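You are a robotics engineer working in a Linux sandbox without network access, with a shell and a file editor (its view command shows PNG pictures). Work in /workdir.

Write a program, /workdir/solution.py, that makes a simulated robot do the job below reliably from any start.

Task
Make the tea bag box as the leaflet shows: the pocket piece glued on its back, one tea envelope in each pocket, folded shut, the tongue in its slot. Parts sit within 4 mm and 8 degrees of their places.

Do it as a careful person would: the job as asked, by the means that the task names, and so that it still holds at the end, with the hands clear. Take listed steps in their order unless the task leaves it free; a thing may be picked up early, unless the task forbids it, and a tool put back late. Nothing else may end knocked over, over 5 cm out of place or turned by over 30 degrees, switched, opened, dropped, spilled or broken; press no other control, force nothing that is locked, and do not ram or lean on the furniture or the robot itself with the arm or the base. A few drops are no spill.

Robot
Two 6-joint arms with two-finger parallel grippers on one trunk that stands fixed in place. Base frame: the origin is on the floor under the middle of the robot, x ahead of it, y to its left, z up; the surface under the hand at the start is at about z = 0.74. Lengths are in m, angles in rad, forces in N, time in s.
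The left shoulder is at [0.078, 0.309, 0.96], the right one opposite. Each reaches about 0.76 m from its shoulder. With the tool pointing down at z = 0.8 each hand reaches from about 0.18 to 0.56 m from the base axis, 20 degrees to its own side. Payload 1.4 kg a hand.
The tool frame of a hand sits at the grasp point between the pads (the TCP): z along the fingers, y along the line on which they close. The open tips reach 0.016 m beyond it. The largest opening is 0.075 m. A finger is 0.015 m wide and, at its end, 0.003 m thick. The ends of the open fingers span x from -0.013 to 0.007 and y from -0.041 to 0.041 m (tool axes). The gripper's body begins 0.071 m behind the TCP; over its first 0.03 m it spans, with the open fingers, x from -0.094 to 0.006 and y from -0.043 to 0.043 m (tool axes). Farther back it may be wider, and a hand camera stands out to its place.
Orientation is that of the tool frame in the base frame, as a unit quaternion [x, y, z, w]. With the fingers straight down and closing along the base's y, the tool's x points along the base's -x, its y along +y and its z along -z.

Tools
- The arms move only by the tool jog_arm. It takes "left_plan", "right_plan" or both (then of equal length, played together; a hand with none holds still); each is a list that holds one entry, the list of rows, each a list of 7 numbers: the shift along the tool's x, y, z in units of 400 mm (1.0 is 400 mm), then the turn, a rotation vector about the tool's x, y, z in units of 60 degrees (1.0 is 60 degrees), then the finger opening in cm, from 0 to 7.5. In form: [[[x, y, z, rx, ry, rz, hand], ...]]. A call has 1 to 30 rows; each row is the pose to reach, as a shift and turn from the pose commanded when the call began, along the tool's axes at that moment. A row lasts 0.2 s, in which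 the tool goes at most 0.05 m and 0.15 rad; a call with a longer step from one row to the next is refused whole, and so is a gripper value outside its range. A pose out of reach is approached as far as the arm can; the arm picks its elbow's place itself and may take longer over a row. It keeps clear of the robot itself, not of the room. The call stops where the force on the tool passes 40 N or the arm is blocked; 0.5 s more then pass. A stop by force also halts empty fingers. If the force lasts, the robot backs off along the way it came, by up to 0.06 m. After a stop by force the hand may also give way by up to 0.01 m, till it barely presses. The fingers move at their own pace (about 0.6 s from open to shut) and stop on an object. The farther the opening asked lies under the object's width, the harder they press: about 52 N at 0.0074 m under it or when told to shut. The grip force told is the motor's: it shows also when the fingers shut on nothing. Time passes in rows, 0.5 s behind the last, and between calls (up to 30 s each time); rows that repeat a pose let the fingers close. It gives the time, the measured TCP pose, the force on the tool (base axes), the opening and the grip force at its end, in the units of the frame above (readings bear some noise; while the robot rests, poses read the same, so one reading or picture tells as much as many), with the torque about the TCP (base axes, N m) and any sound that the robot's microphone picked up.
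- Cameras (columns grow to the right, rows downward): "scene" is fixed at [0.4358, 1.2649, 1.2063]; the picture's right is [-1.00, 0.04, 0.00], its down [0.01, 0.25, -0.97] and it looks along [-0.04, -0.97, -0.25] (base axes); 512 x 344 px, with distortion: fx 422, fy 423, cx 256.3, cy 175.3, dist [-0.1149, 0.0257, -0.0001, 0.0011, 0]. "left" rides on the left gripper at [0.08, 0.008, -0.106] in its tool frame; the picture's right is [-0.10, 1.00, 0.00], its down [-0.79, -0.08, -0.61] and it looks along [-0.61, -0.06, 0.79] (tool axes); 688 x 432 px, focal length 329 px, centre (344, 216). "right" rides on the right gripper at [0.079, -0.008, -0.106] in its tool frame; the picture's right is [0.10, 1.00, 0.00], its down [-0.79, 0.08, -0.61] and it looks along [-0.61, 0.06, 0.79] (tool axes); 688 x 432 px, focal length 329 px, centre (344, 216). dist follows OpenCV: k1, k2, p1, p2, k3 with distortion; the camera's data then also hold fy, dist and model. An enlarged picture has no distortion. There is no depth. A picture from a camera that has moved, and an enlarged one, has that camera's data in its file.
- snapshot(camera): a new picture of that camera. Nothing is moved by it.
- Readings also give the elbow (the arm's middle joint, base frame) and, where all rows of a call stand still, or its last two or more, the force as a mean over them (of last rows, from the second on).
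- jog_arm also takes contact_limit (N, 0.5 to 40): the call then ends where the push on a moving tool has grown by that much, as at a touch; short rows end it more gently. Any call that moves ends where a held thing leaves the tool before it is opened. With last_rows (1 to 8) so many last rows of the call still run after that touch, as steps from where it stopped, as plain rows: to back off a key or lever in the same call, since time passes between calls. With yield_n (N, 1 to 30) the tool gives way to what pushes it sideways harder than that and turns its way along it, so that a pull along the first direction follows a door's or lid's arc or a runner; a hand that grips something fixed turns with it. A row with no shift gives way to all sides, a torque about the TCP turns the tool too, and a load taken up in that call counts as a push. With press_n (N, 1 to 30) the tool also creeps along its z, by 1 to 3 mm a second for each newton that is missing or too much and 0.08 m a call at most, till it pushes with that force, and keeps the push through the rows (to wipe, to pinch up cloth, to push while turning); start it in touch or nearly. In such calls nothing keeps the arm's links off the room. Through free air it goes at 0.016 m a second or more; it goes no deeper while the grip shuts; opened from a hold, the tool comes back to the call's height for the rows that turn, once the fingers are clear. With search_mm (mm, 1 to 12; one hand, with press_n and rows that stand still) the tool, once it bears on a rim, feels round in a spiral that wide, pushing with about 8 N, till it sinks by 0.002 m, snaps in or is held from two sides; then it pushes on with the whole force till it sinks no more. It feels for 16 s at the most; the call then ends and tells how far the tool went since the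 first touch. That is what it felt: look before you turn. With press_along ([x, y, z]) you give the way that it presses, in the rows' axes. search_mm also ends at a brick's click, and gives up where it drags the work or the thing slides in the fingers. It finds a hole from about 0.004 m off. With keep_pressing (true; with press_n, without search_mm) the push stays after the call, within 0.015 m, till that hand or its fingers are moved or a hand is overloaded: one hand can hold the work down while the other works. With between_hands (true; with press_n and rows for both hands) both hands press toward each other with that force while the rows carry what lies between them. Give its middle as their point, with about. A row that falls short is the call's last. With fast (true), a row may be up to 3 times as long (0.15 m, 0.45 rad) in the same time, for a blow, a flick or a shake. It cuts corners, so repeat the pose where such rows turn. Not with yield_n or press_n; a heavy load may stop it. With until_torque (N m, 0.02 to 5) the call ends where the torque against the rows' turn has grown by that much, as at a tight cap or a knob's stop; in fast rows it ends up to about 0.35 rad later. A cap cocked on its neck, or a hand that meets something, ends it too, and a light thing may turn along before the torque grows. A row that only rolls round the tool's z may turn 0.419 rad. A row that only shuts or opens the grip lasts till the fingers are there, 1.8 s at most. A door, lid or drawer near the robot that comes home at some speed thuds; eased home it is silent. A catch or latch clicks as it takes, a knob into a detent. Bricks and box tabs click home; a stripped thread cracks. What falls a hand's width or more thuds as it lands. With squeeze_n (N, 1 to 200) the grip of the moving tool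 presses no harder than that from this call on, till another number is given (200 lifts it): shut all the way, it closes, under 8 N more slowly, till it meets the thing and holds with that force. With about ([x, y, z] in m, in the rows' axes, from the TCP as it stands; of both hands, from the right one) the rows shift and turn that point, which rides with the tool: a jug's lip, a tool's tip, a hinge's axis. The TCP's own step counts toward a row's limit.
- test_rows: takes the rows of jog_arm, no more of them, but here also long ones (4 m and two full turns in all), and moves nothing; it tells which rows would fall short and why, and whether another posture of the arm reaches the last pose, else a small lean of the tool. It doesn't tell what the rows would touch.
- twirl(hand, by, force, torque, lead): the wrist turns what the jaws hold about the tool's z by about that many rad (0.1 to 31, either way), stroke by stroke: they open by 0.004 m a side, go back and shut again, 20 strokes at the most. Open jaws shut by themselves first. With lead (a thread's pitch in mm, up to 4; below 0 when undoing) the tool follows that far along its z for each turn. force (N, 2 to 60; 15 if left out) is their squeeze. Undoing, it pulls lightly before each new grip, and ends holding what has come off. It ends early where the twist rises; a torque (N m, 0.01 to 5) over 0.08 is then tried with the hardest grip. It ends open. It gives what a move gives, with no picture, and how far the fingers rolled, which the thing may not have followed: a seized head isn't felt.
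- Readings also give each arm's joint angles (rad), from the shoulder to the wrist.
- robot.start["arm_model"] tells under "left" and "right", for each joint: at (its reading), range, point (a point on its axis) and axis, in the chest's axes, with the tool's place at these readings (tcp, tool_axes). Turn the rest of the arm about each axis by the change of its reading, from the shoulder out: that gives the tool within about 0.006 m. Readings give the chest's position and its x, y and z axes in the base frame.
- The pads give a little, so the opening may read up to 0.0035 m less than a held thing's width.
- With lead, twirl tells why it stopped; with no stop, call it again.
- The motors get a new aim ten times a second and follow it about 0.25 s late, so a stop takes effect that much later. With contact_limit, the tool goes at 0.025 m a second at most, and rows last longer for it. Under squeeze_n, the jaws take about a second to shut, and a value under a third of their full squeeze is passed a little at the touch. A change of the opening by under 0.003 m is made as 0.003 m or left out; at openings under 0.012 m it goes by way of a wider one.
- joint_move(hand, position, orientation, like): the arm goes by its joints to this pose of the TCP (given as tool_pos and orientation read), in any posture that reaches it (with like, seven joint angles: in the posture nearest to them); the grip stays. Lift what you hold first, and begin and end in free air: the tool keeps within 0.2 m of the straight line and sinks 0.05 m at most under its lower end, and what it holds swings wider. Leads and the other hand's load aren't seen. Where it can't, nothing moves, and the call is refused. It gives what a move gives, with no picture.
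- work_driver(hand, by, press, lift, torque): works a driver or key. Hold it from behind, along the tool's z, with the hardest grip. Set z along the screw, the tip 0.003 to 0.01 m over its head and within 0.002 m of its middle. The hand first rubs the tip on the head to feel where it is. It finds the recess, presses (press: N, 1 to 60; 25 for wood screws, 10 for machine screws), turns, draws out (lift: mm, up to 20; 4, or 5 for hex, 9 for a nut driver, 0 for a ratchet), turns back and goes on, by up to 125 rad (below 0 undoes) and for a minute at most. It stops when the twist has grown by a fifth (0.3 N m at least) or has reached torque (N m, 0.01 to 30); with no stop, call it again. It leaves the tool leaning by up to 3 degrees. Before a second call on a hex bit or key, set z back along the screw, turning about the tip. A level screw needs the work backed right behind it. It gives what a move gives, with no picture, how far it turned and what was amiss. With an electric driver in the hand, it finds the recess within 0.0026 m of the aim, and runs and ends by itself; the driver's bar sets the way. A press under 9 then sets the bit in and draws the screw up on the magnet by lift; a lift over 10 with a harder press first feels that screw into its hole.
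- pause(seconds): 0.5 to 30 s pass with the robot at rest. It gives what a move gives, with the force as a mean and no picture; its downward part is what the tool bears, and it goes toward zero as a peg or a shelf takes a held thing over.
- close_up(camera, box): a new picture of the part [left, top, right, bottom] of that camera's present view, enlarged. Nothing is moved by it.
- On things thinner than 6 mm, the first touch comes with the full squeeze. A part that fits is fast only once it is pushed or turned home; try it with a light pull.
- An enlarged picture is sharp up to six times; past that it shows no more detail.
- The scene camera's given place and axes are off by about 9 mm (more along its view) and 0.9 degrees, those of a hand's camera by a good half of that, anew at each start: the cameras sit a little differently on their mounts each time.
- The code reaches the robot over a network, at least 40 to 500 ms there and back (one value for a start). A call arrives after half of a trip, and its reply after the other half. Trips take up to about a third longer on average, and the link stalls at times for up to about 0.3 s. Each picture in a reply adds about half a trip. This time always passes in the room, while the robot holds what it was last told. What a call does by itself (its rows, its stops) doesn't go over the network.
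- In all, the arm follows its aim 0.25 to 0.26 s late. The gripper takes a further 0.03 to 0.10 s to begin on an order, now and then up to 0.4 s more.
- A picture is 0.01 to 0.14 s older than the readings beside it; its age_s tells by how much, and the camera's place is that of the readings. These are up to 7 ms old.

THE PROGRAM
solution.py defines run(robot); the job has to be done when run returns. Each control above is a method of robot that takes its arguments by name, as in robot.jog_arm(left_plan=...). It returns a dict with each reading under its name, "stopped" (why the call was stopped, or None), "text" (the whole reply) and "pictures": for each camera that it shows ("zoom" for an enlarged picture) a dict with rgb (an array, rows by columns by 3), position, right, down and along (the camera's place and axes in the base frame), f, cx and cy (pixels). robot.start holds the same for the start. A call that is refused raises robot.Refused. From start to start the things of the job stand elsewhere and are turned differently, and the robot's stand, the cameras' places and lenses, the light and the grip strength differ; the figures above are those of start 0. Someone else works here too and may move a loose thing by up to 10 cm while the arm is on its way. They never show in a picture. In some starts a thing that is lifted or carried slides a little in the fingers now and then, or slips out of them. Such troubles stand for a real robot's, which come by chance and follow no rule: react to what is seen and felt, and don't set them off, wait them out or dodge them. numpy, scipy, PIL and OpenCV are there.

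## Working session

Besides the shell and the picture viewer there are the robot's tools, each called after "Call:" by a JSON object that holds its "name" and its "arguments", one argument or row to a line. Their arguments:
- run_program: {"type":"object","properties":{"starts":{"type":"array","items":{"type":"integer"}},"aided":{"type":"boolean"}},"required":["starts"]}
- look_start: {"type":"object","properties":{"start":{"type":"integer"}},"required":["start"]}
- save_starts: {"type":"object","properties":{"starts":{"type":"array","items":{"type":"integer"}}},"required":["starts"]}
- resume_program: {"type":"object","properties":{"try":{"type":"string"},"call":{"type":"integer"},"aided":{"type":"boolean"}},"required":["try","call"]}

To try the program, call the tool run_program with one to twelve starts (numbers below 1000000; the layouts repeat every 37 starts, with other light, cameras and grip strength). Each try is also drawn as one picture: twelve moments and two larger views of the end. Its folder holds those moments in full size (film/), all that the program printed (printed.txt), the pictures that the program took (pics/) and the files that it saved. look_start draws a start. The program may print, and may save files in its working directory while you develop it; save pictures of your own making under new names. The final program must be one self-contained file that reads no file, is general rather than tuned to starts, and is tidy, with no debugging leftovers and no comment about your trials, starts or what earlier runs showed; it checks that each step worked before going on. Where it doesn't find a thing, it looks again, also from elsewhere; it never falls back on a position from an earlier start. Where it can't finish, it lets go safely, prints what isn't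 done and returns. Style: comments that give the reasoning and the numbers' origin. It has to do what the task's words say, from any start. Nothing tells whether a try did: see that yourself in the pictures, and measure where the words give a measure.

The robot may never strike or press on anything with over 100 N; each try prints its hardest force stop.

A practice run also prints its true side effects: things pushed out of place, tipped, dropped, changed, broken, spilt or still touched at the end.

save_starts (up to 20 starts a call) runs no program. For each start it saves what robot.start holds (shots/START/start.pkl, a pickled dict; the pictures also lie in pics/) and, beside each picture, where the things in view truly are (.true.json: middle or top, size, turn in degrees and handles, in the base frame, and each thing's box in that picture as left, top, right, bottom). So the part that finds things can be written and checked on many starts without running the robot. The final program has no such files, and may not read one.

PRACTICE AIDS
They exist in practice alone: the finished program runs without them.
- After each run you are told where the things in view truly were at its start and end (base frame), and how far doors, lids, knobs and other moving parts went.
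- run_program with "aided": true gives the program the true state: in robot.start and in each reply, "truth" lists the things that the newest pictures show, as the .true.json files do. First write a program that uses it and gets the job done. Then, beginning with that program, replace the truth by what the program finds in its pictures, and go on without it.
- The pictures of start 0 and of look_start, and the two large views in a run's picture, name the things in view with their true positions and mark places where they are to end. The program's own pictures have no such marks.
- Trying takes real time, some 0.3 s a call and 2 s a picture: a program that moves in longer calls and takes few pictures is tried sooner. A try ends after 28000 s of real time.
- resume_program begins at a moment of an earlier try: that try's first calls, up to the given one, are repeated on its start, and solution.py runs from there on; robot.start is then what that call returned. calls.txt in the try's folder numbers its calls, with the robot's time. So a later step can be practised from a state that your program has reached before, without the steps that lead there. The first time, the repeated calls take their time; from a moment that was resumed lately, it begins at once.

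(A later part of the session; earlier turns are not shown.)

```bash
cd /workdir && cat src/a_geom.py src/b_shapes.py src/d_arm.py
```

```text
import contextlib
import copy

import cv2
import numpy as np
from scipy.ndimage import gaussian_filter1d, map_coordinates
from scipy.optimize import least_squares
from scipy.spatial.transform import Rotation

MM = 0.001
X, Y, Z = np.eye(3)


def vec(*mm):
    """A vector in metres from millimetres."""
    return np.array(mm, float) * MM


def unit(v):
    return np.asarray(v, float) / np.linalg.norm(v)


def turn(v):
    """The rotation matrix of a rotation vector (Rodrigues)."""
    return cv2.Rodrigues(np.asarray(v, float))[0]


def about(axis, degrees):
    return turn(unit(axis) * np.radians(degrees))


def rotvec(R):
    return Rotation.from_matrix(R).as_rotvec()


def wrap(degrees):
    return (degrees + 180.0) % 360.0 - 180.0


def heading(v):
    return np.degrees(np.arctan2(v[1], v[0]))


class Pose:
    """A rigid placement. pose @ pose chains them, pose @ points maps points."""

    def __init__(self, p=(0, 0, 0), R=None):
        self.p = np.array(p, float)
        self.R = np.eye(3) if R is None else np.array(R, float)

    def __matmul__(self, other):
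        if isinstance(other, Pose):
            return Pose(self.R @ other.p + self.p, self.R @ other.R)
        return np.asarray(other) @ self.R.T + self.p

    def inv(self):
        return Pose(-self.R.T @ self.p, self.R.T)

    def shifted(self, d):
        return Pose(self.p + d, self.R)

    def nudged(self, x):
        """Shifted by x[:3] and turned by x[3:] about its own origin, both in the outer axes."""
        return Pose(self.p + x[:3], turn(x[3:6]) @ self.R)

    def minus(self, other):
        return np.r_[self.p - other.p, rotvec(self.R @ other.R.T)]

    @property
    def yaw(self):
        return heading(self.R[:, 0])

    def __repr__(self):
        return f"({np.round(self.p / MM, 1)} mm, {np.round(np.degrees(rotvec(self.R)), 1)} deg)"


def pointing(yaw, pitch=0.0, roll=0.0):
    """Tool axes: fingers down and the camera behind them for one who faces along yaw; pitch
    swings the fingertips forward, roll swings them to the left."""
    return about(Z, yaw) @ about(Y, -pitch) @ about(X, roll) @ np.diag([-1.0, 1.0, -1.0])


class Chain:
    """An arm's kinematics, from robot.start["arm_model"]. The third of its seven joints is fixed."""
    MOVING = [0, 1, 3, 4, 5, 6]

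    def __init__(self, start, hand):
        model = start["arm_model"][hand]
        chest = Pose(start["chest position"], np.array(start["chest axes"]).T)
        self.at = np.array(model["at"])[self.MOVING]
        self.limits = np.array(model["range"])[self.MOVING]
        self.points = chest @ np.array(model["point"])[self.MOVING]
        self.axes = np.array([unit(chest.R @ model["axis"][j]) for j in self.MOVING])
        u, _, vt = np.linalg.svd(np.array(model["tool_axes"]).T)
        self.tool = chest @ Pose(model["tcp"], u @ vt)
        # With the elbow and the wrist's yaw at a right angle and all else at zero, the upper arm
        # stands up and the hand points ahead: the link lengths for the inverse are read off there.
        tool, points, axes = self.forward([0, 0, np.pi / 2, 0, np.pi / 2, 0], True)
        self.base = points[0]
        self.signs = np.sign([axes[0, 2], axes[4, 2], axes[5, 0]])
        wrist = np.array([points[4, 0], self.base[1], points[3, 2]])
        self.wrist_in_tool = tool.inv() @ wrist
        self.shoulder = np.array([points[1, 0] - self.base[0], points[1, 2]])
        self.upper = points[2, 2] - points[1, 2]
        fore = points[3] - points[2]
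        self.fore, self.fore_bend = np.hypot(fore[0], fore[2]), np.arctan2(fore[2], fore[0])
        self.hand = wrist[0] - points[3, 0]

    def forward(self, q, with_joints=False):
        link, points, axes = Pose(), [], []
        for point, axis, angle in zip(self.points, self.axes, np.asarray(q) - self.at):
            points.append(link @ point)
            axes.append(link.R @ axis)
            R = turn(axis * angle)
            link = link @ Pose(point - R @ point, R)
        tool = link @ self.tool
        return (tool, np.array(points), np.array(axes)) if with_joints else tool

    def inverse(self, pose):
        """Joint angles (elbow up) and the least room that is left to a joint's limit or to the
        stretched arm, in rad; below zero the pose is out of reach."""
        wrist = pose @ self.wrist_in_tool - self.base
        swing = np.arctan2(wrist[1], wrist[0])
        R = turn(Z * -swing) @ pose.R
        dip, yaw = np.arctan2(-R[2, 2], R[0, 2]), np.arcsin(np.clip(R[1, 2], -1, 1))
        rest = (turn(Y * dip) @ turn(Z * yaw)).T @ R
        roll = np.arctan2(rest[2, 1], rest[1, 1])
        ahead = np.hypot(wrist[0], wrist[1]) - self.hand * np.cos(dip) - self.shoulder[0]
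        up = wrist[2] + self.base[2] + self.hand * np.sin(dip) - self.shoulder[1]
        cos = (ahead ** 2 + up ** 2 - self.upper ** 2 - self.fore ** 2) / (2 * self.upper * self.fore)
        bend = np.arccos(np.clip(cos, -1, 1))
        lean = np.arctan2(ahead, up) - np.arctan2(self.fore * np.sin(bend), self.upper + self.fore * np.cos(bend))
        elbow = bend + self.fore_bend
        q = np.array([swing * self.signs[0], lean, elbow, dip + np.pi / 2 - lean - elbow,
                      np.pi / 2 + yaw * self.signs[1], roll * self.signs[2]])
        stretch = bend - 0.25 if cos < 1 else -0.25 - (cos - 1) * 3
        return q, min(np.min(q - self.limits[:, 0]), np.min(self.limits[:, 1] - q), stretch)


# ------------------------------------------------------------------------------------------------
# The things of the job. All sizes are in mm, measured on the parts with the hand cameras.
#
# The box's frame lies on the inside of the back panel, in its middle: u (x) runs along the blank
# toward the front panel, v (y) across it, w (z) up. The pocket piece has the same frame when it is
# in its place. An envelope's frame is in its middle, with x toward the edge that goes in first.
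# ------------------------------------------------------------------------------------------------
TABLE = 0.74
CARD = 1.5
LEDGES = ((-7.5, 0.8), (-7.5, 10.1), (-1.5, 19.0))    # u where each pocket's floor begins, w of it
MOUTHS = (-7.5, -1.5, 4.7)                            # u where each pocket's roof begins
ROOFS = (9.7, 18.6, 27.4)                             # and its w
ORDER = ("green", "yellow", "purple")                 # the leaflet's steps 3 to 5, lowest pocket first


class Shape:
    """A thing as a set of flat faces; points are in metres."""

    def __init__(self, faces):
        self.points = np.concatenate(faces) * MM
        self.faces = np.split(np.arange(len(self.points)), np.cumsum([len(f) for f in faces])[:-1])
        self.edges = np.concatenate([np.c_[f, np.roll(f, -1)] for f in self.faces])


def prism(outline, low, high):
    """The faces of a plane outline drawn up from one height to another."""
    a, b = (np.c_[outline, np.full(len(outline), h)] for h in (low, high))
    return [a, b] + [np.array([a[i - 1], a[i], b[i], b[i - 1]]) for i in range(len(a))]


def oblong(u0, u1, v):
    return np.array([(u0, -v), (u1, -v), (u1, v), (u0, v)], float)


def piece_faces():
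    """A plate, two pleated side walls, the end wall and three dividers with stepped mouths."""
    faces = prism(oblong(-44.5, 44.5, 39), 0, 1.2)
    for ridge, groove in ((34.7, 31.6), (34.25, 30.85)):        # the walls' outside and inside
        pleats = [(ridge if i % 2 else groove, 1 + 4.35 * i) for i in range(9)]
        for side in (1, -1):
            for (v0, w0), (v1, w1) in zip(pleats, pleats[1:]):
                faces.append([(-29.9, side * v0, w0), (44.25, side * v0, w0), (44.25, side * v1, w1), (-29.9, side * v1, w1)])
    faces.append([(44.3, -32.8, 1), (44.3, 32.8, 1), (44.3, 32.8, 35.8), (44.3, -32.8, 35.8)])
    return faces + [np.c_[oblong(u, 44, 32), np.full(4, w)] for u, w in zip(MOUTHS, ROOFS)]


def round_faces(profile, sides=20):
    """A turned body from its (radius, height) profile."""
    ring = np.array([(np.cos(a), np.sin(a)) for a in np.arange(sides) * 2 * np.pi / sides])
    rings = [np.c_[ring * r, np.full(sides, h)] for r, h in profile]
    return [rings[0], rings[-1]] + [np.array([a[i - 1], a[i], b[i], b[i - 1]])
                                    for a, b in zip(rings, rings[1:]) for i in range(sides)]


# The blank's creases: u of each and the way (+u or -u) in which its wing runs on.
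BOTTOM, FRONT, TOP, FLAP, TONGUE = range(5)
CREASES = ((46, 1), (84, 1), (-46, -1), (-86, -1), (-116, -1))
FRONT_END, TONGUE_END, SLOT = 173.5, -125, 146
FLAT, SHUT = np.zeros(5), np.full(5, 90.0)
PANELS = (oblong(-46, 46, 40), oblong(46, 84, 40), oblong(84, FRONT_END, 40), oblong(-86, -46, 40),
          np.array([(-86, -40), (-86, 40), (-109, 40), (-116, 33), (-116, -33), (-109, -40)], float),
          np.array([(-116, -13.4), (-116, 13.4), (-121, 13.4), (-125, 9.2), (-125, -9.2), (-121, -13.4)]))


def panel_frames(angles):
    """For the back and the panel behind each crease: where a point of the flat blank goes to."""
    frames = [Pose()]
    for k, ((u, way), angle) in enumerate(zip(CREASES, angles)):
        axis, R = vec(u, 0, -CARD / 2), about(Y, -way * angle)
        frames.append(frames[0 if k in (BOTTOM, TOP) else -1] @ Pose(axis - R @ axis, R))
    return frames


class Box(Shape):
    """The blank, with or without the pocket piece; folded() gives its points at some angles."""

    def __init__(self, with_piece):
        parts = [prism(panel, -CARD, 0) for panel in PANELS] + [piece_faces() if with_piece else []]
        super().__init__(sum(parts, []))
        self.panel = np.concatenate([np.full(sum(map(len, part)), k % len(PANELS)) for k, part in enumerate(parts)])

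    def folded(self, angles):
        points = self.points.copy()
        for k, frame in enumerate(panel_frames(angles)):
            points[self.panel == k] = frame @ self.points[self.panel == k]
        return points


BLANK, BOX = Box(False), Box(True)
FACE = Shape([np.c_[panel, np.zeros(len(panel))] for panel in PANELS])     # the flat blank without its cut edges
PIECE, PLATE = Shape(piece_faces()), Shape(piece_faces()[:6])
# An envelope is 68 x 56 x 5 with rounded edges: two slabs stand for the rounding.
ENVELOPE = Shape(prism(oblong(-34, 34, 28), -1, 1) + prism(oblong(-33, 33, 27), -2.5, 2.5))
RACKED = Shape(prism(oblong(-34, 16, 28), -1, 1) + prism(oblong(-33, 16, 27), -2.5, 2.5))   # above the rack's bars
# The shut front's marks, from the slot's middle: the slot and the white oval that is printed beyond it.
SLIT = Shape([np.c_[oblong(-2, 2, 15.5), np.zeros(4)]])
OVAL = Shape([[(36.6 + 21.2 * np.cos(a), 24.2 * np.sin(a), 0) for a in np.radians(range(0, 360, 10))]])
# The flap's white print, from the middle of the tongue's crease.
PRINT = Shape([[(-27, -37, 0), (-7, -37, 0), (-3, -33, 0), (-3, 33, 0), (-7, 37, 0), (-27, 37, 0)]])
BOARD = Shape(prism(oblong(-150, 150, 60), 0, 8))
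# The bottle's frame is at its nozzle; the holder hides all under 30 mm.
HOLSTERED = Shape(round_faces([(15, 32), (15, 102), (13, 106), (9, 108)]))
BOTTLE = Shape(round_faces([(13, 30.5), (14.9, 32.5), (14.9, 102), (13, 106), (9, 108)]))
NOZZLE = Shape(round_faces([(0.8, 0), (3, 21.8), (8, 21.9), (8, 25)]))
BAND = Shape(round_faces([(14.9, 83.1), (14.9, 94)])[9:17])         # the green band's side toward -x
HOLE = Shape(round_faces([(9.3, 29.9), (9.3, 30)]))                 # the holder's, in the same frame


def finger_points(side, opening):
    """Corners of a finger in the tool's frame: a plate that thickens and widens away from its tip."""
    return np.array([(x, side * (opening / MM / 2 + y), z) for x, z, thick in
                     ((7, 16, 3), (-13, 16, 3), (7, -24, 13), (7, -56, 24), (-94, -56, 24))
                     for y in (0, thick)]) * MM


HAND_BODY = np.array([(x, y, z) for x in (-94, 7) for y in (-50, 50) for z in (-63, -101)]) * MM
TIP = vec(-3, 0, 16)            # the middle of the fingers' ends,
TOE, HEEL = vec(7, 0, 16), vec(-13, 0, 16)      # their corner on the camera's side, and the other
# The corner of each fingertip that the hand's camera sees topmost, from the finger's inner face.
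APEX = vec(5.0, 1.7, 16.0)


# ------------------------------------------------------------------------------------------------
# The arms. The readings come from the motors, so the true pose is modelled: an offset in each joint,
# a shift and tilt of the arm's foot, a shift and turn of the camera on its mount, a shift of the hand.
# Bench.calibrate finds these numbers; all poses outside this class are true poses.
# ------------------------------------------------------------------------------------------------
class Trouble(Exception):
    """A step has not worked, or cannot be done as things stand."""


ERROR_SPREAD = np.r_[0.01, [0.04] * 5, [0.008] * 3, [0.015] * 2, [0.005] * 3, [0.008] * 3, 0.0015, 0.0015, 0.004]
# The joints give under the hand's weight, by so many rad for each metre of its lever (measured).
GIVE = np.array([0, 0.017, 0.014, 0.08, 0.09, 0])
FRICTION = 2.5      # N; in free air the upward force reads up to so much, from the joints' friction
# Balls (x, y, z, radius in mm, tool frame) that cover the hand's body, its motor and its camera.
HAND_BALLS = np.array([(x, y, -82, 27) for x in (-70, -44, -16) for y in (-26, 26)]
                      + [(-44, 0, z, 36) for z in (-115, -145, -175)]
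                      + [(80, 0, -106, 25), (50, 0, -116, 14), (20, 0, -124, 14)]) * MM

FINGER_BALLS = np.array([(x, 0.8 * r, z, r) for x, z, r in (
    (-3, 11, 4), (-3, -5, 8), (-22, -8, 8), (-5, -30, 12), (-42, -30, 12), (-5, -50, 14), (-75, -52, 14))]) * MM


class Arm:
    clicks = 0          # how many have been heard
    refused = False     # whether the robot cut the last move short to keep clear of itself

    def __init__(self, robot, hand):
        self.robot, self.hand, self.chain = robot, hand, Chain(robot.start, hand)
        self.error = np.zeros(len(ERROR_SPREAD))
        self.note(robot.start)
        picture = robot.start["pictures"][hand]
        axes = Rotation.from_matrix(np.transpose([picture["right"], picture["down"], picture["along"]])).as_matrix()
        self.given_mount = self.chain.forward(self.q).inv() @ Pose(picture["position"], axes)
        self.command = self.q           # the joint angles of the pose last commanded
        self.trim = np.zeros(6)         # what has to be commanded on top to arrive, in the joints
        self.goal = self.pose
        self.opening = 7.5 if self.width > 0.07 else 100 * self.width       # as commanded, cm
        self.load = np.zeros((0, 3))    # points of the held thing, in the tool's frame

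    def note(self, reply):
        read = Pose(reply[self.hand + "_tool_pos"], Rotation.from_quat(reply[self.hand + "_orientation"]).as_matrix())
        self.q = self.chain.inverse(read)[0]
        self.width, self.squeeze = reply[self.hand + "_width"], reply[self.hand + "_gripper_force"]
        self.force = np.array(reply[self.hand + "_force"])

    def offsets(self, q, error):
        """True minus read joint angles."""
        tool, points, axes = self.chain.forward(q, True)
        lever = tool @ vec(-35, 0, -95) - points
        return error[:6] + GIVE * (lever[:, 0] * axes[:, 1] - lever[:, 1] * axes[:, 0])

    def foot(self, error):
        R = turn(np.r_[error[9:11], 0])
        return Pose(self.chain.base - R @ self.chain.base + error[6:9], R)

    def tool(self, q, error=None):
        error = self.error if error is None else error
        return self.foot(error) @ self.chain.forward(q + self.offsets(q, error)) @ Pose(error[17:])

    def mount(self, error=None):
        return self.given_mount.nudged((self.error if error is None else error)[11:17])

    def camera(self, q, error=None):
        return self.tool(q, error) @ self.mount(error)

    @property
    def pose(self):
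        return self.tool(self.q)

    @property
    def gripping(self):
        return self.squeeze > 1.5 and self.width > 0.002

    def joints_for(self, pose):
        """The readings at which the tool truly has this pose."""
        q, room = self.chain.inverse(self.foot(self.error).inv() @ pose @ Pose(-self.error[17:]))
        if room < -0.1 or self.room(pose) < -0.01:
            raise Trouble(f"the {self.hand} hand cannot reach {pose}")
        return q - self.offsets(q, self.error)

    def room(self, pose):
        """How far (rad) the pose is from the end of the arm's range, whichever way it is read."""
        q, room = self.chain.inverse(self.foot(self.error).inv() @ pose @ Pose(-self.error[17:]))
        q = q - self.error[:6]
        return min(room, np.min(q - self.chain.limits[:, 0]), np.min(self.chain.limits[:, 1] - q))

    def balls(self, q, opening=None):
        """Balls (x, y, z, radius) at these joint angles: those of the hand's body and the forearm,
        and those of the fingers and their load."""
        tool, points, _ = self.chain.forward(q + self.error[:6], True)
        tool, points = self.foot(self.error) @ tool @ Pose(self.error[17:]), self.foot(self.error) @ points
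        half = (self.width if opening is None else opening) / 2
        fingers = np.r_[FINGER_BALLS + (0, half, 0, 0), (FINGER_BALLS + (0, half, 0, 0)) * (1, -1, 1, 1),
                        np.c_[self.load, np.zeros(len(self.load))]]
        links = [(*points[4], 0.042), (*points[3], 0.045)] + [
            (*(points[3] + (points[2] - points[3]) * s), 0.036) for s in (0.25, 0.5, 0.75, 1)]
        return np.r_[np.c_[tool @ HAND_BALLS[:, :3], HAND_BALLS[:, 3]], links], np.c_[tool @ fingers[:, :3], fingers[:, 3]]

    def bulk(self):
        return np.concatenate(self.balls(self.q))

    def play(self, path, **options):
        """Command these joint angles, one a row. False if the call was stopped or fell short."""
        for first in range(0, len(path), 30):
            origin, part = self.chain.forward(self.command).inv(), path[first:first + 30]
            steps = [origin @ self.chain.forward(q) for q in part]
            rows = [[*map(float, step.p / 0.4), *map(float, rotvec(step.R) / np.radians(60)), float(self.opening)]
                    for step in steps]
            reply = self.robot.jog_arm(**{self.hand + "_plan": [rows]}, **options)
            self.note(reply)
            self.clicks += "heard: click" in reply["text"]
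            self.refused = "out of reach" in reply["text"]
            if reply["stopped"] or self.refused:
                self.command, self.goal = self.q, self.pose
                return False
            self.command = part[-1]
        return True

    def through(self, joints, step=0.03, **options):
        """Pass through these joint readings, in rows of at most step and 0.12 rad (the limit is 0.15)."""
        path, low, high = [self.command], self.chain.limits[:, 0] + 0.005, self.chain.limits[:, 1] - 0.005
        for q in joints:
            a, b = path[-1], np.clip(q + self.trim, low, high)
            poses = [self.chain.forward(a + (b - a) * s) for s in np.linspace(0, 1, 6)]
            moves = np.array([n.minus(p) for p, n in zip(poses, poses[1:])]) * 5
            rows = int(max(np.linalg.norm(moves[:, :3], axis=1).max() / step,
                           np.linalg.norm(moves[:, 3:], axis=1).max() / 0.12)) + 1
            path += [a + (b - a) * (i + 1) / rows for i in range(rows)]
        self.goal = self.tool(joints[-1])
        return self.play(path[1:], **options)

    def go(self, *poses, step=0.02, **options):
        """Straight lines from the last goal through these poses. False if the call was stopped."""
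        joints, at = [], self.goal
        for pose in poses:
            d = pose.minus(at)
            count = int(max(np.linalg.norm(d[:3]) / step, np.linalg.norm(d[3:]) / 0.1) * 1.05) + 1
            joints += [self.joints_for(at.nudged(d * (i + 1) / count)) for i in range(count)]
            at = pose
        done = self.through(joints, step * 1.5, **options)
        if done:
            self.goal = poses[-1]
        return done

    def settle(self, within=0.0005, tries=5):
        """The joints' friction leaves the tool off its goal: add what is missing to the command."""
        goal = self.goal
        for _ in range(tries):
            miss = goal.minus(self.pose)
            if np.linalg.norm(miss[:3]) < within and np.linalg.norm(miss[3:]) < within * 20:
                break
            self.trim = np.clip(self.trim + 0.8 * (self.joints_for(goal) - self.q), -0.025, 0.025)
            if not self.go(goal):
                break

    def alight(self, pose):
        """Come down to a pose from 10 mm above it, with every joint on the move. The friction then leaves the
        tool off by much the same each time, so that a few repeats bring it to within some tenths of a mm."""
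        q = self.joints_for(pose)
        above = self.joints_for(pose.shifted(Z * 0.01)) - q
        above = np.where(above > -0.003, np.maximum(above, 0.015), np.minimum(above, -0.015))
        self.play([q + self.trim + above * s for s in (0.5, 1, 1, 0.75, 0.5, 0.25, 0, 0)])
        self.rest()
        self.goal, self.trim = pose, np.clip(self.trim + 0.4 * (q - self.q), -0.025, 0.025)

    def creep(self, *poses, step=0.006):
        """Along straight lines in short calls, each of which makes up for the lag of the one before."""
        for pose in poses:
            start, d = self.goal, pose.minus(self.goal)
            count = int(max(np.linalg.norm(d[:3]) / step, np.linalg.norm(d[3:]) / (10 * step))) + 1
            for i in range(count):
                self.trim = np.clip(self.trim + 0.5 * (self.joints_for(self.goal) - self.q), -0.03, 0.03)
                if not self.go(start.nudged(d * (i + 1) / count), step=step / 2):
                    raise Trouble(f"the {self.hand} hand was stopped")

    def press(self, force, reach):
        """Step down until the tool pushes with this force; False if nothing is met within reach.
        The push lasts until the next move."""
        start = self.pose.p[2]
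        while self.force[2] < force + FRICTION and start - self.pose.p[2] < reach and start - self.goal.p[2] < reach + 0.02:
            self.go(self.goal.shifted(Z * -0.0015))
        self.goal = Pose((*self.goal.p[:2], self.pose.p[2]), self.goal.R)
        return self.force[2] >= force + FRICTION

    def fingers(self, cm, **options):
        """Set the opening and wait until the fingers have stopped."""
        self.opening = cm
        for _ in range(8):
            before = self.width
            self.play([self.command] * 2, **options)
            if abs(self.width - before) < 0.0003 if self.squeeze > 1.5 else abs(self.width - cm / 100) < 0.0012:
                break

    def rest(self):
        """The arm creeps on for a second or so after a move: wait until it stands."""
        for _ in range(6):
            before = self.q
            self.note(self.robot.pause(seconds=0.5))
            if np.abs(self.q - before).max() < 0.002:
                break

    def look(self):
        """A picture; it is older than its readings, so the arm has to be at rest."""
        self.rest()
        return View(self, self.robot.snapshot(camera=self.hand)["pictures"][self.hand])
```

```bash
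cd /workdir && cat src/g_handle.py src/i_box.py src/l_job.py
```

```text
# ------------------------------------------------------------------------------------------------
# Taking, carrying and laying down. A grip is the tool's pose in the thing's frame.
# ------------------------------------------------------------------------------------------------
# For each thing: its parts with their colours, the squeeze (N; light, since card buckles) and the opening that it gives.
HANDLING = {"piece": ([(PIECE, "card")], 8, 0.0676), "box": ([(BOX, "card")], 8, 0.0676),
            "bottle": ([(BOTTLE, "pale"), (NOZZLE, "green"), (BAND, "green")], 28, 0.0288),
            **{colour: ([(ENVELOPE, colour)], 5, 0.0556) for colour in ORDER}}
PAD_STIFFNESS = 52 / 0.0074     # N for each metre that the opening is asked under a thing's width
SUPPORTS = ("glue board", "holder", "rack", "bars -90", "bars 0", "bars 90")        # what things stand on or in


def grip_at(part, point, yaw, pitch):
    """The pose with these angles at which a part of the tool (TOE, say) is at a point."""
    R = pointing(yaw, pitch)
    return Pose(point - R @ part, R)


def back(distance):
    return Pose(Z * -distance)


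def hinged(point, degrees):
    """A turn about the y axis through a point; positive takes what lies beyond it in +x down."""
    R = about(Y, degrees)
    return Pose(point - R @ point, R)


def dotted(points):
    """Points all over the block round a thing, for telling whether it is clear of other things."""
    low, high = points.min(0), points.max(0)
    axes = [np.linspace(a, b, int((b - a) / 0.03) + 2) for a, b in zip(low, high)]
    return np.stack(np.meshgrid(*axes), -1).reshape(-1, 3)


class Hands(Bench):
    def __init__(self, robot):
        super().__init__(robot)
        self.held = {}      # the name of each thing in a hand: (the hand, its pose in the tool's frame)
        self.pictured = {}  # and the picture in which that was measured

    def clear_of(self, points, without):
        return self.room.gap(np.c_[points, np.zeros(len(points))], ("table", *without))

    def grip_ease(self, arm, name, pose, grip):
        tool, near = pose @ grip, () if pose.R[2, 2] > 0.7 and name != "bottle" else SUPPORTS
        return self.room.ease(arm, [tool, tool @ back(0.06), tool.shifted(Z * 0.04)], (name, "table", *near), 0.075)

    def approach(self, arm, name, grips, gap):
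        """Bring the open hand up to a thing, looking on the way, since it may have been moved. The hand
        stops short by gap of the first of the grips that is within easy reach. Returns that grip."""
        arm.opening = 7.5
        for _ in range(4):
            grip = first_good(grips, lambda g: self.grip_ease(arm, name, self.where[name], g), f"take the {name}")
            self.room.travel(arm, self.where[name] @ grip @ back(0.06))
            if self.sight(self.look(arm), name) < 0.01:
                break
        else:
            raise Trouble(f"the {name} does not keep its place")
        for _ in range(4):
            arm.creep(self.where[name] @ grip @ back(gap), step=0.02)
            arm.settle()
            if self.sight(self.look(arm), name) > 0.015:
                raise Trouble(f"the {name} has been moved")
            miss = arm.pose.inv() @ self.where[name] @ grip @ back(gap)
            if abs(miss.p[1]) < 0.001 and np.linalg.norm(miss.p) < 0.003:
                break
        return grip

    def lies_flat(self, name):
        return self.where[name].R[2, 2] > 0.7

    def take(self, arm, name, grips):
        """Take a thing by one of these grips and lift it clear."""
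        if name in ORDER and self.lies_flat(name):
            # It is only 5 mm thick, so the open fingers feel for the table on either side of it.
            grip = self.approach(arm, name, grips, 0.02)
            arm.creep((self.where[name] @ grip).shifted(Z * 0.004), step=0.008)
            arm.settle()
            if not arm.press(2, 0.012):
                raise Trouble("the fingers have not met the table")
            note("  table at", (arm.pose @ TOE)[2] / MM, arm.force)  # DEV
            arm.go(arm.goal.shifted(Z * -0.001))
        else:
            grip = self.approach(arm, name, grips, 0.035)
            arm.creep(self.where[name] @ grip, step=0.011)
        self.close_on(arm, name)
        arm.go(arm.goal.shifted(Z * 0.03), step=0.009)

    def close_on(self, arm, name):
        """The limit on the squeeze is passed at the touch, enough to dent card. So the opening that is asked for
        is itself only as narrow as gives 5 N more than the limit."""
        _, squeeze, width = HANDLING[name]
        arm.fingers(100 * (width - (squeeze + 5) / PAD_STIFFNESS), squeeze_n=squeeze)
        note("  shut on", name, arm.width, arm.squeeze, arm.force)  # DEV
        if not arm.gripping or abs(arm.width - width) > 0.004:
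            raise Trouble(f"the fingers have missed the {name}")
        held = arm.pose.inv() @ self.where[name]
        self.held[name] = (arm.hand, held.shifted(-Y * held.p[1]))      # the fingers have centred it
        self.put(name, None)
        self.pictured.pop(name, None)
        arm.load = held @ dotted(self.whole(name))

    def marks(self, name):
        return [(shape, BOX.folded(self.angles) if shape is BOX else shape.points, colour) for shape, colour in HANDLING[name][0]]

    def whole(self, name):
        return np.concatenate([points for _, points, _ in self.marks(name)])

    def has_slid(self, name, view):
        """Whether a held thing sits otherwise than when it was last measured."""
        hand, held = self.held[name]
        arm, (shape, points, _) = self.arms[hand], self.marks(name)[0]
        if not arm.gripping:
            raise Trouble(f"the {name} has slipped out")
        return name not in self.pictured or not unmoved(self.pictured[name], view, view.silhouette(shape, held @ points, arm.mount()))

    def check_held(self, name, view=None):
        """Measure how a thing sits in the fingers now. Returns how far it has slid."""
        hand, before = self.held[name]
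        arm, points = self.arms[hand], self.whole(name)
        view = view or self.look(arm)
        if not self.has_slid(name, view):
            return 0.0
        held, share = locate_held(view, self.marks(name), before)
        note("  held", name, share, held, held.minus(before)[:3] / MM, np.degrees(held.minus(before)[3:]))  # DEV
        if share < 0.4:
            raise Trouble(f"the {name} is not to be made out in the hand")
        self.held[name], self.pictured[name], arm.load = (hand, held), view, held @ dotted(points)
        return np.linalg.norm(held @ points - before @ points, axis=1).max()

    def past(self, view, name):
        """A picture with a held thing left out."""
        for shape, points, _ in self.marks(name):
            view = view.without(shape, self.held[name][1] @ points, view.arm.mount())
        return view

    def look_past(self, name, other):
        """One picture for both a held thing and what it is brought to. Returns how far either was off."""
        view = self.look(self.arms[self.held[name][0]])
        slid = self.check_held(name, view)
        return max(slid, self.sight(self.past(view, name), other))

    def tool_for(self, name, pose):
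        """The tool's pose that puts the held thing at a pose."""
        return pose @ self.held[name][1].inv()

    def let_go(self, name, pose, rise=0.06):
        """Open, note the thing at this pose and draw the hand back along its fingers."""
        arm = self.arms[self.held.pop(name)[0]]
        arm.fingers(7.5)
        arm.load = np.zeros((0, 3))
        self.put(name, pose)
        for away in (arm.goal @ back(rise), arm.goal.shifted(Z * rise), arm.goal @ back(rise / 2)):
            if arm.room(away) > 0:
                arm.go(away, step=0.012)
                break

    def lay_down(self, name, aim, taker, next_grips):
        """Lay a held thing on its back, on a free spot near aim where the taker can take it again by
        one of next_grips. If it was taken upright, the wrist can seldom turn the whole right angle, so
        the thing is set aslant on its lower edge and pressed flat, turning between the pads."""
        hand, held = self.held[name]
        arm, points = self.arms[hand], self.whole(name)
        edge, footprint = np.array([points[:, 0].max(), 0, points[:, 2].min()]), dotted(points)
        pads = TIP - Z * 0.009

        def way(flat, tilt):
            """The tool keeps its angle while the pads go down in an arc; they stop above the table."""
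            start = self.tool_for(name, flat @ hinged(edge, tilt))
            arc = [start.shifted(self.tool_for(name, flat @ hinged(edge, t)) @ pads - start @ pads)
                   for t in np.linspace(tilt, 0, 4)]
            return [p.shifted(Z * max(0, TABLE + 0.002 - (p @ np.array([TOE, HEEL]))[:, 2].min())) for p in arc]

        def ease(option):
            flat, tilt = option
            poses = way(flat, tilt)
            least = self.room.ease(arm, [poses[-1], poses[0], poses[0].shifted(Z * 0.03), poses[-1] @ back(0.05)], ("table",), 0.075)
            return least if least < 0.15 else min(least, max(self.grip_ease(taker, name, flat, grip) for grip in next_grips))

        spots = [Pose((x, y, TABLE - edge[2]), about(Z, yaw)) for x, y, yaw in
                 np.random.default_rng(0).uniform((0.24, aim[1] - 0.3, -180), (0.5, aim[1] + 0.3, 180), (2500, 3))]
        spots = [p for p in spots if self.clear_of(p @ footprint, ()) > 0.012]
        options = sorted(((p, tilt) for p in spots for tilt in (5, 10, 25, 40, 50, 58, 66)),
                         key=lambda o: np.linalg.norm(o[0].p[:2] - aim) + 0.003 * o[1])
        load, arm.load = arm.load, np.zeros((0, 3))
        try:
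            flat, tilt = first_good(options, ease, f"lay the {name} down")
        finally:
            arm.load = load
        note("  lay", flat, tilt)  # DEV
        self.room.travel(arm, way(flat, tilt)[0].shifted(Z * 0.03))
        self.check_held(name)
        arm.go(*way(flat, tilt), step=0.006)
        self.let_go(name, flat)
        self.sight(self.look(arm), name)

    def lay_ready(self, name, aim, taker, next_grips, standing_grips, lying_grips):
        """See to it that a thing lies where the taker can take it by one of next_grips."""
        def ease(arm, grips):
            return max(self.grip_ease(arm, name, self.where[name], grip) for grip in grips)

        if name not in self.held:
            if self.lies_flat(name) and ease(taker, next_grips) > 0.3:
                return
            grips = lying_grips if self.lies_flat(name) else standing_grips
            arm = taker if ease(taker, grips) > 0.15 else self.room.other(taker)
            self.park(self.room.other(arm))
            self.take(arm, name, grips)
        arm = self.arms[self.held[name][0]]
        self.lay_down(name, aim, taker, next_grips)
        if arm is not taker:
            self.park(arm)


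# ------------------------------------------------------------------------------------------------
# Carrying the box by its pocket piece. No finger gets under a wing that lies flat, so each wing is
# first raised a little by tipping the box over that wing's crease. A crease keeps about 0.55 of
# what it is bent beyond 10 degrees.
# ------------------------------------------------------------------------------------------------
def tipped(pose, crease, degrees):
    """The box tipped over one of the back panel's two creases, which stays 1 mm over the table."""
    u, way = CREASES[crease]
    return pose.shifted(Z * 0.001) @ hinged(vec(u, 0, -CARD), way * degrees)


class Carrier(Gluer):
    @property
    def middle(self):
        """The y halfway between the two boards."""
        return (self.room.blocks["glue board"][0].p[1] + self.room.blocks["rack"][0].p[1]) / 2

    def places(self, ease=lambda pose: 1.0, yaws=((-180, 180),)):
        """Poses in which the box lies clear of everything else and that have about the greatest ease, for
        some ranges of its heading. Each round of the search draws new poses round the best ones so far."""
        rng, footprint, everything = np.random.default_rng(1), dotted(BOX.folded(self.angles)), []

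        def rated(draw):
            pose = Pose((*draw[:2], TABLE + CARD * MM), about(Z, draw[2]))
            clear = self.clear_of(pose @ footprint, ("box",)) / 0.012
            return min(clear, ease(pose), 1.5) if clear > 0 else clear - 10, draw, pose

        for low, high in yaws:
            low, high = (0.24, self.middle - 0.14, low), (0.5, self.middle + 0.14, high)
            found = [rated(draw) for draw in rng.uniform(low, high, (400, 3))]
            for spread in (1, 0.6, 0.35, 0.2):
                best = [draw for _, draw, _ in sorted(found, key=lambda entry: -entry[0])[:8]]
                found += [rated(draw) for draw in np.clip(rng.normal(best * 8, np.array((0.03, 0.03, 15)) * spread), low, high)]
            everything += found
        everything.sort(key=lambda entry: -entry[0])
        note("  places", everything[0][0])  # DEV
        return [pose for value, _, pose in everything if value > max(0.15, 0.75 * min(everything[0][0], 1.3))]

    def holds(self, poses, among=None, least=0.7):
        """The pairs (hand, number of the grip) with which the box can be held in all of these poses."""
        def ease(arm, grip):
            return min(self.room.ease(arm, [p @ grip for p in poses[1:]], ("box", "table"), 0.075), self.grip_ease(arm, "box", poses[0], grip))

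        among = among or [(hand, k) for hand in self.arms for k in range(len(TOP_GRIPS))]
        return [(hand, k) for hand, k in among if ease(self.arms[hand], TOP_GRIPS[k]) > least]

    def take_box_to(self, ways, regrip=True):
        """Take the box and stand it at the first pose of the first of these ways (lists of poses)
        that a hand can follow; if need be, it is put down and taken anew. Returns that way."""
        now = self.holds([self.where["box"]], least=0.8) or self.holds([self.where["box"]], least=0.2)
        if not now:
            raise Trouble("the box is out of reach")
        way, holds = next(((w, h) for w in ways for h in [self.holds(w, now)] if h), (None, None))
        if way is None:
            later = list({hold for w in ways[:60] for hold in self.holds(w)})
            if not later or not regrip:
                raise Trouble("there is no place for the box")
            self.set_down(self.take_box_to([[p] for p in self.places() if self.holds([p], later, 1)], False)[0])
            return self.take_box_to(ways, False)
        arm, grip = self.arms[holds[0][0]], TOP_GRIPS[holds[0][1]]
        note("  box", holds, way[0])  # DEV
        self.park(self.room.other(arm))
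        self.take(arm, "box", [grip])
        self.carry_box(way[0])
        return way

    def carry_box(self, pose):
        arm = self.arms[self.held["box"][0]]
        self.room.travel(arm, self.tool_for("box", pose.shifted(Z * 0.02)), step=0.02)
        self.check_held("box")
        arm.creep(self.tool_for("box", pose.shifted(Z * 0.001)), step=0.01)

    def set_down(self, pose):
        arm = self.arms[self.held["box"][0]]
        self.let_go("box", pose)
        self.sight(self.look(arm), "box")

    def tip_box(self, pose, crease, degrees):
        arm = self.arms[self.held["box"][0]]
        path = [self.tool_for("box", tipped(pose, crease, a)) for a in np.linspace(0, degrees, 9)]
        arm.go(*path, step=0.008)
        note("  tipped", tr(*HING, "envelope"), arm.force)  # DEV
        self.robot.pause(seconds=2)
        arm.go(*path[::-1], step=0.008)
        self.angles[crease] = max(self.angles[crease], 0.55 * (degrees - 10))
        self.pictured.pop("box", None)

    def measure_creases(self, view, slack=5):
        pose, angles, share = locate_box([view], self.where["box"], self.angles, UNMOVED, slack)
        note("  creases", share, pose, angles, tr(*HING))  # DEV
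        if share < 0.5:
            raise Trouble("the box is not to be made out")
        self.angles = angles
        self.put("box", pose)


# ------------------------------------------------------------------------------------------------
# The job. Each step starts from what is known of the things, so after some trouble the hands back off,
# the things are looked for anew, and the step is simply taken again.
# ------------------------------------------------------------------------------------------------
class Job(Folder):
    def steps(self):
        """What each step does, the things that it needs, and the step."""
        return [("find the things", [], self.survey),
                ("lay the pocket piece ready", ["box", "piece"], self.lay_piece),
                ("spread the glue", ["box", "bottle"], self.glue),
                ("set the pocket piece on the back", ["box", "piece"], self.place_piece),
                *((f"put the {name} envelope in", ["box", name], lambda name=name: self.fill(name)) for name in ORDER),
                ("slide the envelopes home", ["box"], self.seat_envelopes),
                ("fold the box shut", ["box"], self.shut)]

    def back_off(self):
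        """Forget what has slipped out, and take both hands up and away from what they were at."""
        for arm in self.arms.values():
            arm.rest()
            for name in [name for name, (hand, _) in self.held.items() if hand == arm.hand]:
                if not arm.gripping:
                    del self.held[name]
                    arm.load = np.zeros((0, 3))
            if not len(arm.load) and arm.opening > 0:
                arm.fingers(7.5)
            arm.goal, arm.trim = arm.pose, np.zeros(6)
            ways = [arm.goal.shifted(Z * 0.04), arm.goal @ back(0.04)]
            for away in ways if len(arm.load) else ways[::-1]:
                if arm.goal.p[2] < 0.9 and arm.room(away) > 0:
                    arm.go(away, step=0.008)
                    break

    def recover(self, names):
        self.back_off()
        self.angles[:TONGUE] = np.minimum(self.angles[:TONGUE], SPRUNG)
        if "box" in self.held:
            arm, pose = self.arms[self.held["box"][0]], self.arms[self.held["box"][0]].pose @ self.held["box"][1]
            places = sorted(self.places(), key=lambda p: np.linalg.norm(p.minus(pose) * (1, 1, 1, 0, 0, 0.1)))
            pose = first_good(places, lambda p: self.room.ease(arm, [self.tool_for("box", p)], ("table",)), "set the box down")
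            self.carry_box(pose)
            self.set_down(pose)
        free = [arm for arm in self.arms.values() if not len(arm.load)]
        for arm in free:
            self.park(arm)
        self.find([name for name in names if name not in self.held], free)
        for arm in free:
            self.park(arm)

    def finish(self):
        """Whatever is still held is lowered until it rests and let go, and both hands are taken clear."""
        def release(name):
            arm = self.arms[self.held[name][0]]
            height = (arm.pose @ arm.load)[:, 2].min() - TABLE
            arm.go(arm.goal.shifted(Z * -height), step=0.005, contact_limit=6)
            self.let_go(name, None)

        for action, *arguments in [(self.back_off,), *((release, name) for name in self.held), (self.park, self.left), (self.park, self.right)]:
            with contextlib.suppress(Trouble, self.robot.Refused, KeyError):
                action(*arguments)

    def work(self, first=0):
        steps = self.steps()
        for k, (what, needs, step) in list(enumerate(steps))[first:]:
            for attempt in range(5):
                try:
                    if attempt:
                        self.recover(needs)
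                    step()
                    note("DONE", what, tr("box", "piece", "envelope", "glue")); ck(self, f"s{k + 1}")  # DEV
                    break
                except (Trouble, self.robot.Refused) as trouble:
                    note("TROUBLE", what, trouble, tr(*HING, "piece", "envelope", "glue"), traceback.format_exc().split("\n")[-6:-2])  # DEV
                    print(f"Trying to {what}: {trouble}.")
                    if k == 8 and attempt: return  # DEV
            else:
                print("Not done: " + "; ".join(what for what, _, _ in steps[k:]) + ".")
                break
        else:
            print("The box is made.")
        self.finish()


DEBUG = False; TOPVIEW = True  # DEV
```

```bash
cd /workdir && ls runs/083_start6 runs/083_start6/film | head -40; cat dev0.py; cat m33.py m34.py; cat devkit.py
```

```text
runs/083_start6:
calls.txt
ck_s1.pkl
ck_s2.pkl
ck_s3.pkl
ck_s4.pkl
film
film.png
log.pkl
out.txt
pics
printed.txt
solution.py

runs/083_start6/film:
00_0s.png
01_42s.png
02_73s.png
03_111s.png
04_156s.png
05_221s.png
06_277s.png
07_379s.png
08_520s.png
09_674s.png
10_748s.png
11_842s.png
# offline helpers
import pickle,json,glob,sys,os
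OFFLINE=1
for f in sorted(glob.glob('/workdir/src/[a-y]_*.py')): exec(compile(open(f).read(),f,'exec'),globals())
_cwd=os.getcwd(); os.chdir('/tmp'); exec(open('/workdir/devkit.py').read()); os.chdir(_cwd)
def note(*a): print(*[(' '.join(str(x).split()) if isinstance(x,np.ndarray) else round(float(x),4) if isinstance(x,(float,np.floating)) else x) for x in a])
class Fake:
    def __init__(s,st): s.start=st
def truth(s):
    T={}
    for f in glob.glob(f'/workdir/shots/{s}/pics/*.true.json'):
        d=json.load(open(f)); d=d['things'] if isinstance(d,dict) else d
        for t in d: T[t['name']+str(np.round(t['centre'][0],2)) if 'envelope' in t['name'] else t['name']]=t
    return T
def pic(f):
    c=json.load(open(f[:-4]+'.json')); c['rgb']=cv2.imread(f)[...,::-1].copy(); return c
def rundir(r): return glob.glob(f'/workdir/runs/{r}*')[0]
def views(r,only=None):
    "call number -> View, with the arm as it was then"
    d=rundir(r); lg=pickle.load(open(d+'/log.pkl','rb')); out={}
    files=sorted((f for f in glob.glob(d+'/pics/*.png') if f.endswith(('left.png','right.png','zoom.png')) and '/000_' not in f),key=lambda f:int(os.path.basename(f).split('_')[0]))
    poss=np.array([json.load(open(f[:-4]+'.json'))['position'] for f in files]); k=0; last=None
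    for v in lg['views']:
        d=np.linalg.norm(poss-v['pos'],axis=1); d[:k]+=1e-6; k=int(np.argmin(d)); f=files[k]; k+=1
        def make(v=v,f=f,whole=None):
            a=Arm.__new__(Arm); a.chain=Chain(lg['model'],v['hand']); vars(a).update(dec(v["arm"])); w=View(a,pic(f),whole); w.truth=v['truth']; w.file=f; return w
        if not v.get('zoom'): last=make
        if only and v['n'] not in only: continue
        out[v['n']]=make(whole=last() if v.get('zoom') else None)
    return out
def job_at(r,tag): return restore(globals().get('Job',Bench),None,pickle.load(open(rundir(r)+f'/ck_{tag}.pkl','rb')))
def draw(view,shape,points,img=None,col=(0,255,255)):
    img=view.rgb.copy() if img is None else img
    for p in view.outline(shape,points,view.camera)[2]: cv2.circle(img,tuple(np.round(p).astype(int)),0,col,-1)
    return img
def show(imgs,cols=2,scale=1):
    imgs=[cv2.resize(i,None,fx=scale,fy=scale,interpolation=cv2.INTER_AREA if scale<1 else cv2.INTER_CUBIC) for i in imgs]
    while len(imgs)%cols: imgs.append(imgs[0]*0)
    cv2.imwrite('/tmp/m.png',np.vstack([np.hstack(imgs[i:i+cols]) for i in range(0,len(imgs),cols)])[...,::-1])
def fake(s):
    "a job whose things are where they truly are at start s"
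    st=pickle.load(open(f'/workdir/shots/{s}/start.pkl','rb')); T=truth(s); job=Job(Fake(st))
    def P(t,z,R=np.eye(3),d=0): return Pose((*t['centre'][:2],z),about(Z,t['yaw']+d)@R)
    job.put('box',P(T['tea bag box'],.7415,d=-90))
    g=T['glue board']; G=P(g,.74,d=90); r=T['sachet board']; K=P(r,.74,d=90)
    job.put('piece',G@Pose(vec(-57.6+18,0,52.5),about(Z,180)@UPRIGHT)); job.put('bottle',Pose(G@vec(85,0,20)))
    for n,u in(('green',90),('purple',0),('yellow',-90)): job.put(n,K@Pose(vec(u,0,42),about(Z,180)@UPRIGHT))
    job.note_boards(); return job
def drag(job,tag,d):
    arm=job.right; blank=job.where['box']
    def tips(pose,u):
        point=pose@vec(u,0,0); return grip_at(HEEL,point,heading(point-arm.chain.base),20)
    arm.opening=0; u=115; job.room.travel(arm,tips(blank,u).shifted(Z*.05)); job.look(arm); note(tag,'before',tr('box'))
    arm.creep(tips(blank,u).shifted(Z*.004),step=.015); arm.press(5,.012); d=blank.R@vec(d,0,0)
    for share in np.linspace(0,1,4)[1:]:
        arm.go(tips(blank.shifted(d*share),u).shifted(Z*(arm.goal@HEEL-blank.p)[2])); arm.press(5,.004)
    arm.go(arm.goal.shifted(Z*.05)); job.look(arm); note(tag,'after',tr('box')); job.sight(job.close_look(arm,'box'),'box'); job.park(arm)
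def main(job):
    job.park(job.left); drag(job,'control',20)
    job.take_bottle(); arm=job.left
    for force,v in ((None,-18),(2,0),(10,18)):
        ahead=heading(job.where['box'].p-arm.chain.base)
        def nozzle(u,w): return job.tool_for('bottle',Pose(job.where['box']@vec(u,v,w),about(Z,ahead)))
        job.room.travel(arm,nozzle(-25,40)); job.look_past('bottle','box'); arm.creep(nozzle(-25,6),step=.015)
        if force: arm.press(force,.015); note('pressed',(arm.pose.p-nozzle(-25,0).p)/MM,arm.force)
        arm.creep(nozzle(-25,3),step=.003); arm.creep(nozzle(25,2.5),step=.008); arm.go(nozzle(25,15)); job.park(arm); job.robot.pause(seconds=30)
        drag(job,f'force {force}',20 if force==2 else -20)
exec_src=None
def drag(job,tag,d):
    arm=job.right; blank=job.where['box']
    def tips(pose,u):
        point=pose@vec(u,0,0); return grip_at(HEEL,point,heading(point-arm.chain.base),20)
    arm.opening=0; u=115; job.room.travel(arm,tips(blank,u).shifted(Z*.05)); job.look(arm); note(tag,'before',tr('box'))
    arm.creep(tips(blank,u).shifted(Z*.004),step=.015); arm.press(5,.012); d=blank.R@vec(d,0,0)
    for share in np.linspace(0,1,4)[1:]:
        arm.go(tips(blank.shifted(d*share),u).shifted(Z*(arm.goal@HEEL-blank.p)[2])); arm.press(5,.004); note(arm.pose.p/MM,arm.force,tr('box'))
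    arm.go(arm.goal.shifted(Z*.05)); job.look(arm); note(tag,'after',tr('box'))
def main(job):
    arm=job.left; arm.note(job.robot.start); arm.command=arm.q; arm.trim=np.zeros(6); arm.goal=arm.pose; arm.opening=2.4
    arm.go(arm.goal.shifted(Z*.03),step=.01); arm.go(arm.goal.shifted(vec(-30,40,60)))
    job.park(arm); job.robot.pause(seconds=30); drag(job,'x',25)

# ---------------- DEV HARNESS ----------------
import pickle,base64,zlib,traceback,sys,time
np.set_printoptions(precision=2,suppress=True,linewidth=200)
_out=open('out.txt','w'); _R=[None]
def note(*a):
    r=_R[0]; print('#%d t%.0f'%(r.n,r.t),*[(' '.join(str(x).split()) if isinstance(x,np.ndarray) else round(float(x),4) if isinstance(x,(float,np.floating)) else x) for x in a],file=_out,flush=True)
class Log:
    def __init__(s,robot,n=0):
        s.r=robot; s.start=robot.start; s.Refused=robot.Refused; s.log=[]; s.n=n; s.t=robot.start.get('time',0); s.truth=robot.start.get('truth'); s.pics=0
    def __getattr__(s,name):
        def f(**kw):
            s.n+=1; r=getattr(s.r,name)(**kw); s.t=r.get('time',s.t)
            if r.get('truth'): s.truth=r['truth']
            ex=[l for l in r['text'].split('\n') if not l.startswith(('time','left','right','chest','taken','stops so far')) and 'times; it has' not in l or 'out of reach' in l]
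            if ex: note('   !!',ex)
            s.log.append((s.n,name,kw,{k:v for k,v in r.items() if k not in('pictures','text')})); return r
        return f
def things():
    T=_R[0].truth or []; return T['things'] if isinstance(T,dict) else T
def tr(*names):
    return ' '.join(t['name'].split()[-1]+'='+(str(t['now']) if 'now' in t else '%s/%s/%s'%(np.array(t['centre'])*1000,t.get('yaw'),t.get('tilt'))) for t in things() if any(t['name'].endswith(n) for n in names))
HING=('box','bottom','front','top','flap','tongue')
def enc(o):
    if isinstance(o,Pose): return ('POSE',o.p,o.R)
    if isinstance(o,dict): return {k:enc(v) for k,v in o.items()}
    if isinstance(o,(list,tuple)): return type(o)(enc(v) for v in o)
    return o
def dec(o):
    if isinstance(o,tuple) and len(o)==3 and isinstance(o[0],str) and o[0]=='POSE': return Pose(o[1],o[2])
    if isinstance(o,dict): return {k:dec(v) for k,v in o.items()}
    if isinstance(o,(list,tuple)): return type(o)(dec(v) for v in o)
    return o
def armstate(a): return enc({k:v for k,v in vars(a).items() if k not in('robot','chain')})
def ck(job,tag):
    st=dict(n=_R[0].n,t=_R[0].t,model=job.model_,arms={h:armstate(a) for h,a in job.arms.items()},blocks=enc(job.room.blocks),
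            job=enc({k:v for k,v in vars(job).items() if k not in('robot','arms','left','right','room','model_','pictured')}))
    pickle.dump(st,open(f'ck_{tag}.pkl','wb')); note('== checkpoint',tag)
def restore(cls,robot,st):
    job=cls.__new__(cls); job.robot=robot; job.arms={}; job.model_=st['model']
    for h in('left','right'):
        a=job.arms[h]=Arm.__new__(Arm); a.robot=robot; a.chain=Chain(st['model'],h); vars(a).update(dec(st['arms'][h]))
    job.left,job.right=job.arms['left'],job.arms['right']; job.room=Room(job.arms); job.room.blocks=dec(st['blocks']); vars(job).update(dec(st['job'])); job.pictured={}; return job
_views=[]
_vinit=View.__init__
def _vi(s,arm,picture,whole=None):
    _vinit(s,arm,picture,whole); _views.append(dict(n=_R[0].n,zoom=whole is not None,hand=arm.hand,arm=armstate(arm),pos=list(picture['position']),truth=_R[0].truth))
if 'OFFLINE' not in globals(): View.__init__=_vi
def scene(tag,p,w=70):
    robot=_R[0]; c=JOB[0].model_['scene']; d=np.array(p)-c['position']; z=d@c['along']; W,H=c['size']
    u=c['cx']+c['f']*(d@c['right'])/z; v=c['cy']+c['f']*(d@c['down'])/z; hh=w*H/W
    u=np.clip(u,w,W-w); v=np.clip(v,hh,H-hh)
    robot.close_up(camera='scene',box=[int(u-w),int(v-hh),int(u+w),int(v+hh)]); note(tag,tr(*HING))
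JOB=[None]
def run(robot):
    cls=globals().get('Job',Bench)
    if CHECKPOINT:
        st=pickle.loads(zlib.decompress(base64.b64decode(CHECKPOINT))); robot=_R[0]=Log(robot,st['n']); robot.t=st['t']; job=restore(cls,robot,st)
    else:
        robot=_R[0]=Log(robot); job=cls(robot); c=robot.start['pictures']['scene']
        job.model_={k:robot.start[k] for k in('arm_model','chest position','chest axes')}
        job.model_['scene']={**{k:v for k,v in c.items() if k!='rgb'},'size':c['rgb'].shape[1::-1]}
    JOB[0]=job
    try: main(job)
    except Exception: note('CRASH',traceback.format_exc())
    finally: note('end cpu',time.process_time()); pickle.dump({'model':job.model_,'log':robot.log,'views':_views},open('log.pkl','wb'))
def topview(job,arm=None):
    arm=arm or job.left; box=job.where['box']; c=box@vec(-82,0,0); ahead=heading(c-arm.chain.base)
    poses=[facing(c,pointing(ahead+y,p),d) for d in(.2,.23) for p in(-20,-10,0,10,20) for y in(0,20,-20,40,-40,60,-60,80,-80)]
    poses=sorted(poses,key=lambda p:np.linalg.norm((box.inv()@(p@arm.mount()).p-vec(-100,0,200))*(1,.6,.5)))
    job.room.travel(arm,first_good(poses,lambda p:job.room.ease(arm,[p]),'topview')); view=job.look(arm)
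    z=job.enlarge(view, box@(np.array([(u,v,0) for u in(-127,-40) for v in(-42,42)])*MM))
    b,s=locate([view],BOX,'card',box,(.003,.003,.003,.02,.02,.02)); z.hide(b@PIECE.points,None,3); b,s=locate([z],BLANK,'card',b,(.003,.003,.003,.02,.02,.02),(12,8,5,3,2)); o=[]
    for vs in (range(-35,-25),range(25,35)):
        us=np.arange(-48,-41,.05); px=z.pixels(b@(np.array([[(u,y,1.2) for u in us] for y in vs]).reshape(-1,3)*MM))
        g=gaussian_filter1d(map_coordinates(z.rgb[...,0].astype(float),[px[:,1],px[:,0]],order=1).reshape(len(vs),-1).mean(0),2,order=1); o+=[us[np.argmax(g)]+44.5,g.max()]
    note('PIECE OFFSET',round(s,2),'cam',b.inv()@view.camera.p/MM,'u',(o[0]+o[2])/2,'yaw',np.degrees((o[0]-o[2])/60),np.array(o[1::2]))
def edge(job,down=0):
    arm=job.left; view=job.look(arm); job.gauge_blank(view); b=job.where['box']; P=arm.pose@job.held['piece'][1]; o=[]
    h=1.2+(0 if down else (b.inv()@P@vec(-44.5,0,0))[2]/MM)
    z=job.enlarge(view,b@np.array([vec(-44.5,-39,h),vec(-44.5,39,h)]))
    for vs in (range(-35,-25),range(25,35)):
        us=np.arange(-48,-41,.05); px=z.pixels(b@(np.array([[(u,y,h) for u in us] for y in vs]).reshape(-1,3)*MM))
        g=gaussian_filter1d(map_coordinates(z.rgb[...,0].astype(float),[px[:,1],px[:,0]],order=1).reshape(len(vs),-1).mean(0),2,order=1); o+=[us[np.argmax(g)]+44.5,g.max()]
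    return np.array(o[::2])
def strip(job,down=0):
    arm=job.left; view=job.look(arm); job.gauge_blank(view); b=job.where['box']; P=arm.pose@job.held['piece'][1]; o=[]
    h=35.6+(0 if down else (b.inv()@P@vec(44.5,0,0))[2]/MM)
    z=job.enlarge(view,b@np.array([vec(44.5,-39,h),vec(44.5,39,h),vec(44.5,0,h-36)]))
    for vs in (range(-30,-20),range(20,30)):
        us=np.arange(38,51,.05); px=z.pixels(b@(np.array([[(u,y,h) for u in us] for y in vs]).reshape(-1,3)*MM))
        g=gaussian_filter1d(map_coordinates(z.rgb[...,0].astype(float),[px[:,1],px[:,0]],order=1).reshape(len(vs),-1).mean(0),2,order=1); o+=[us[np.argmin(g)]-44.5]
    return np.array(o)
```

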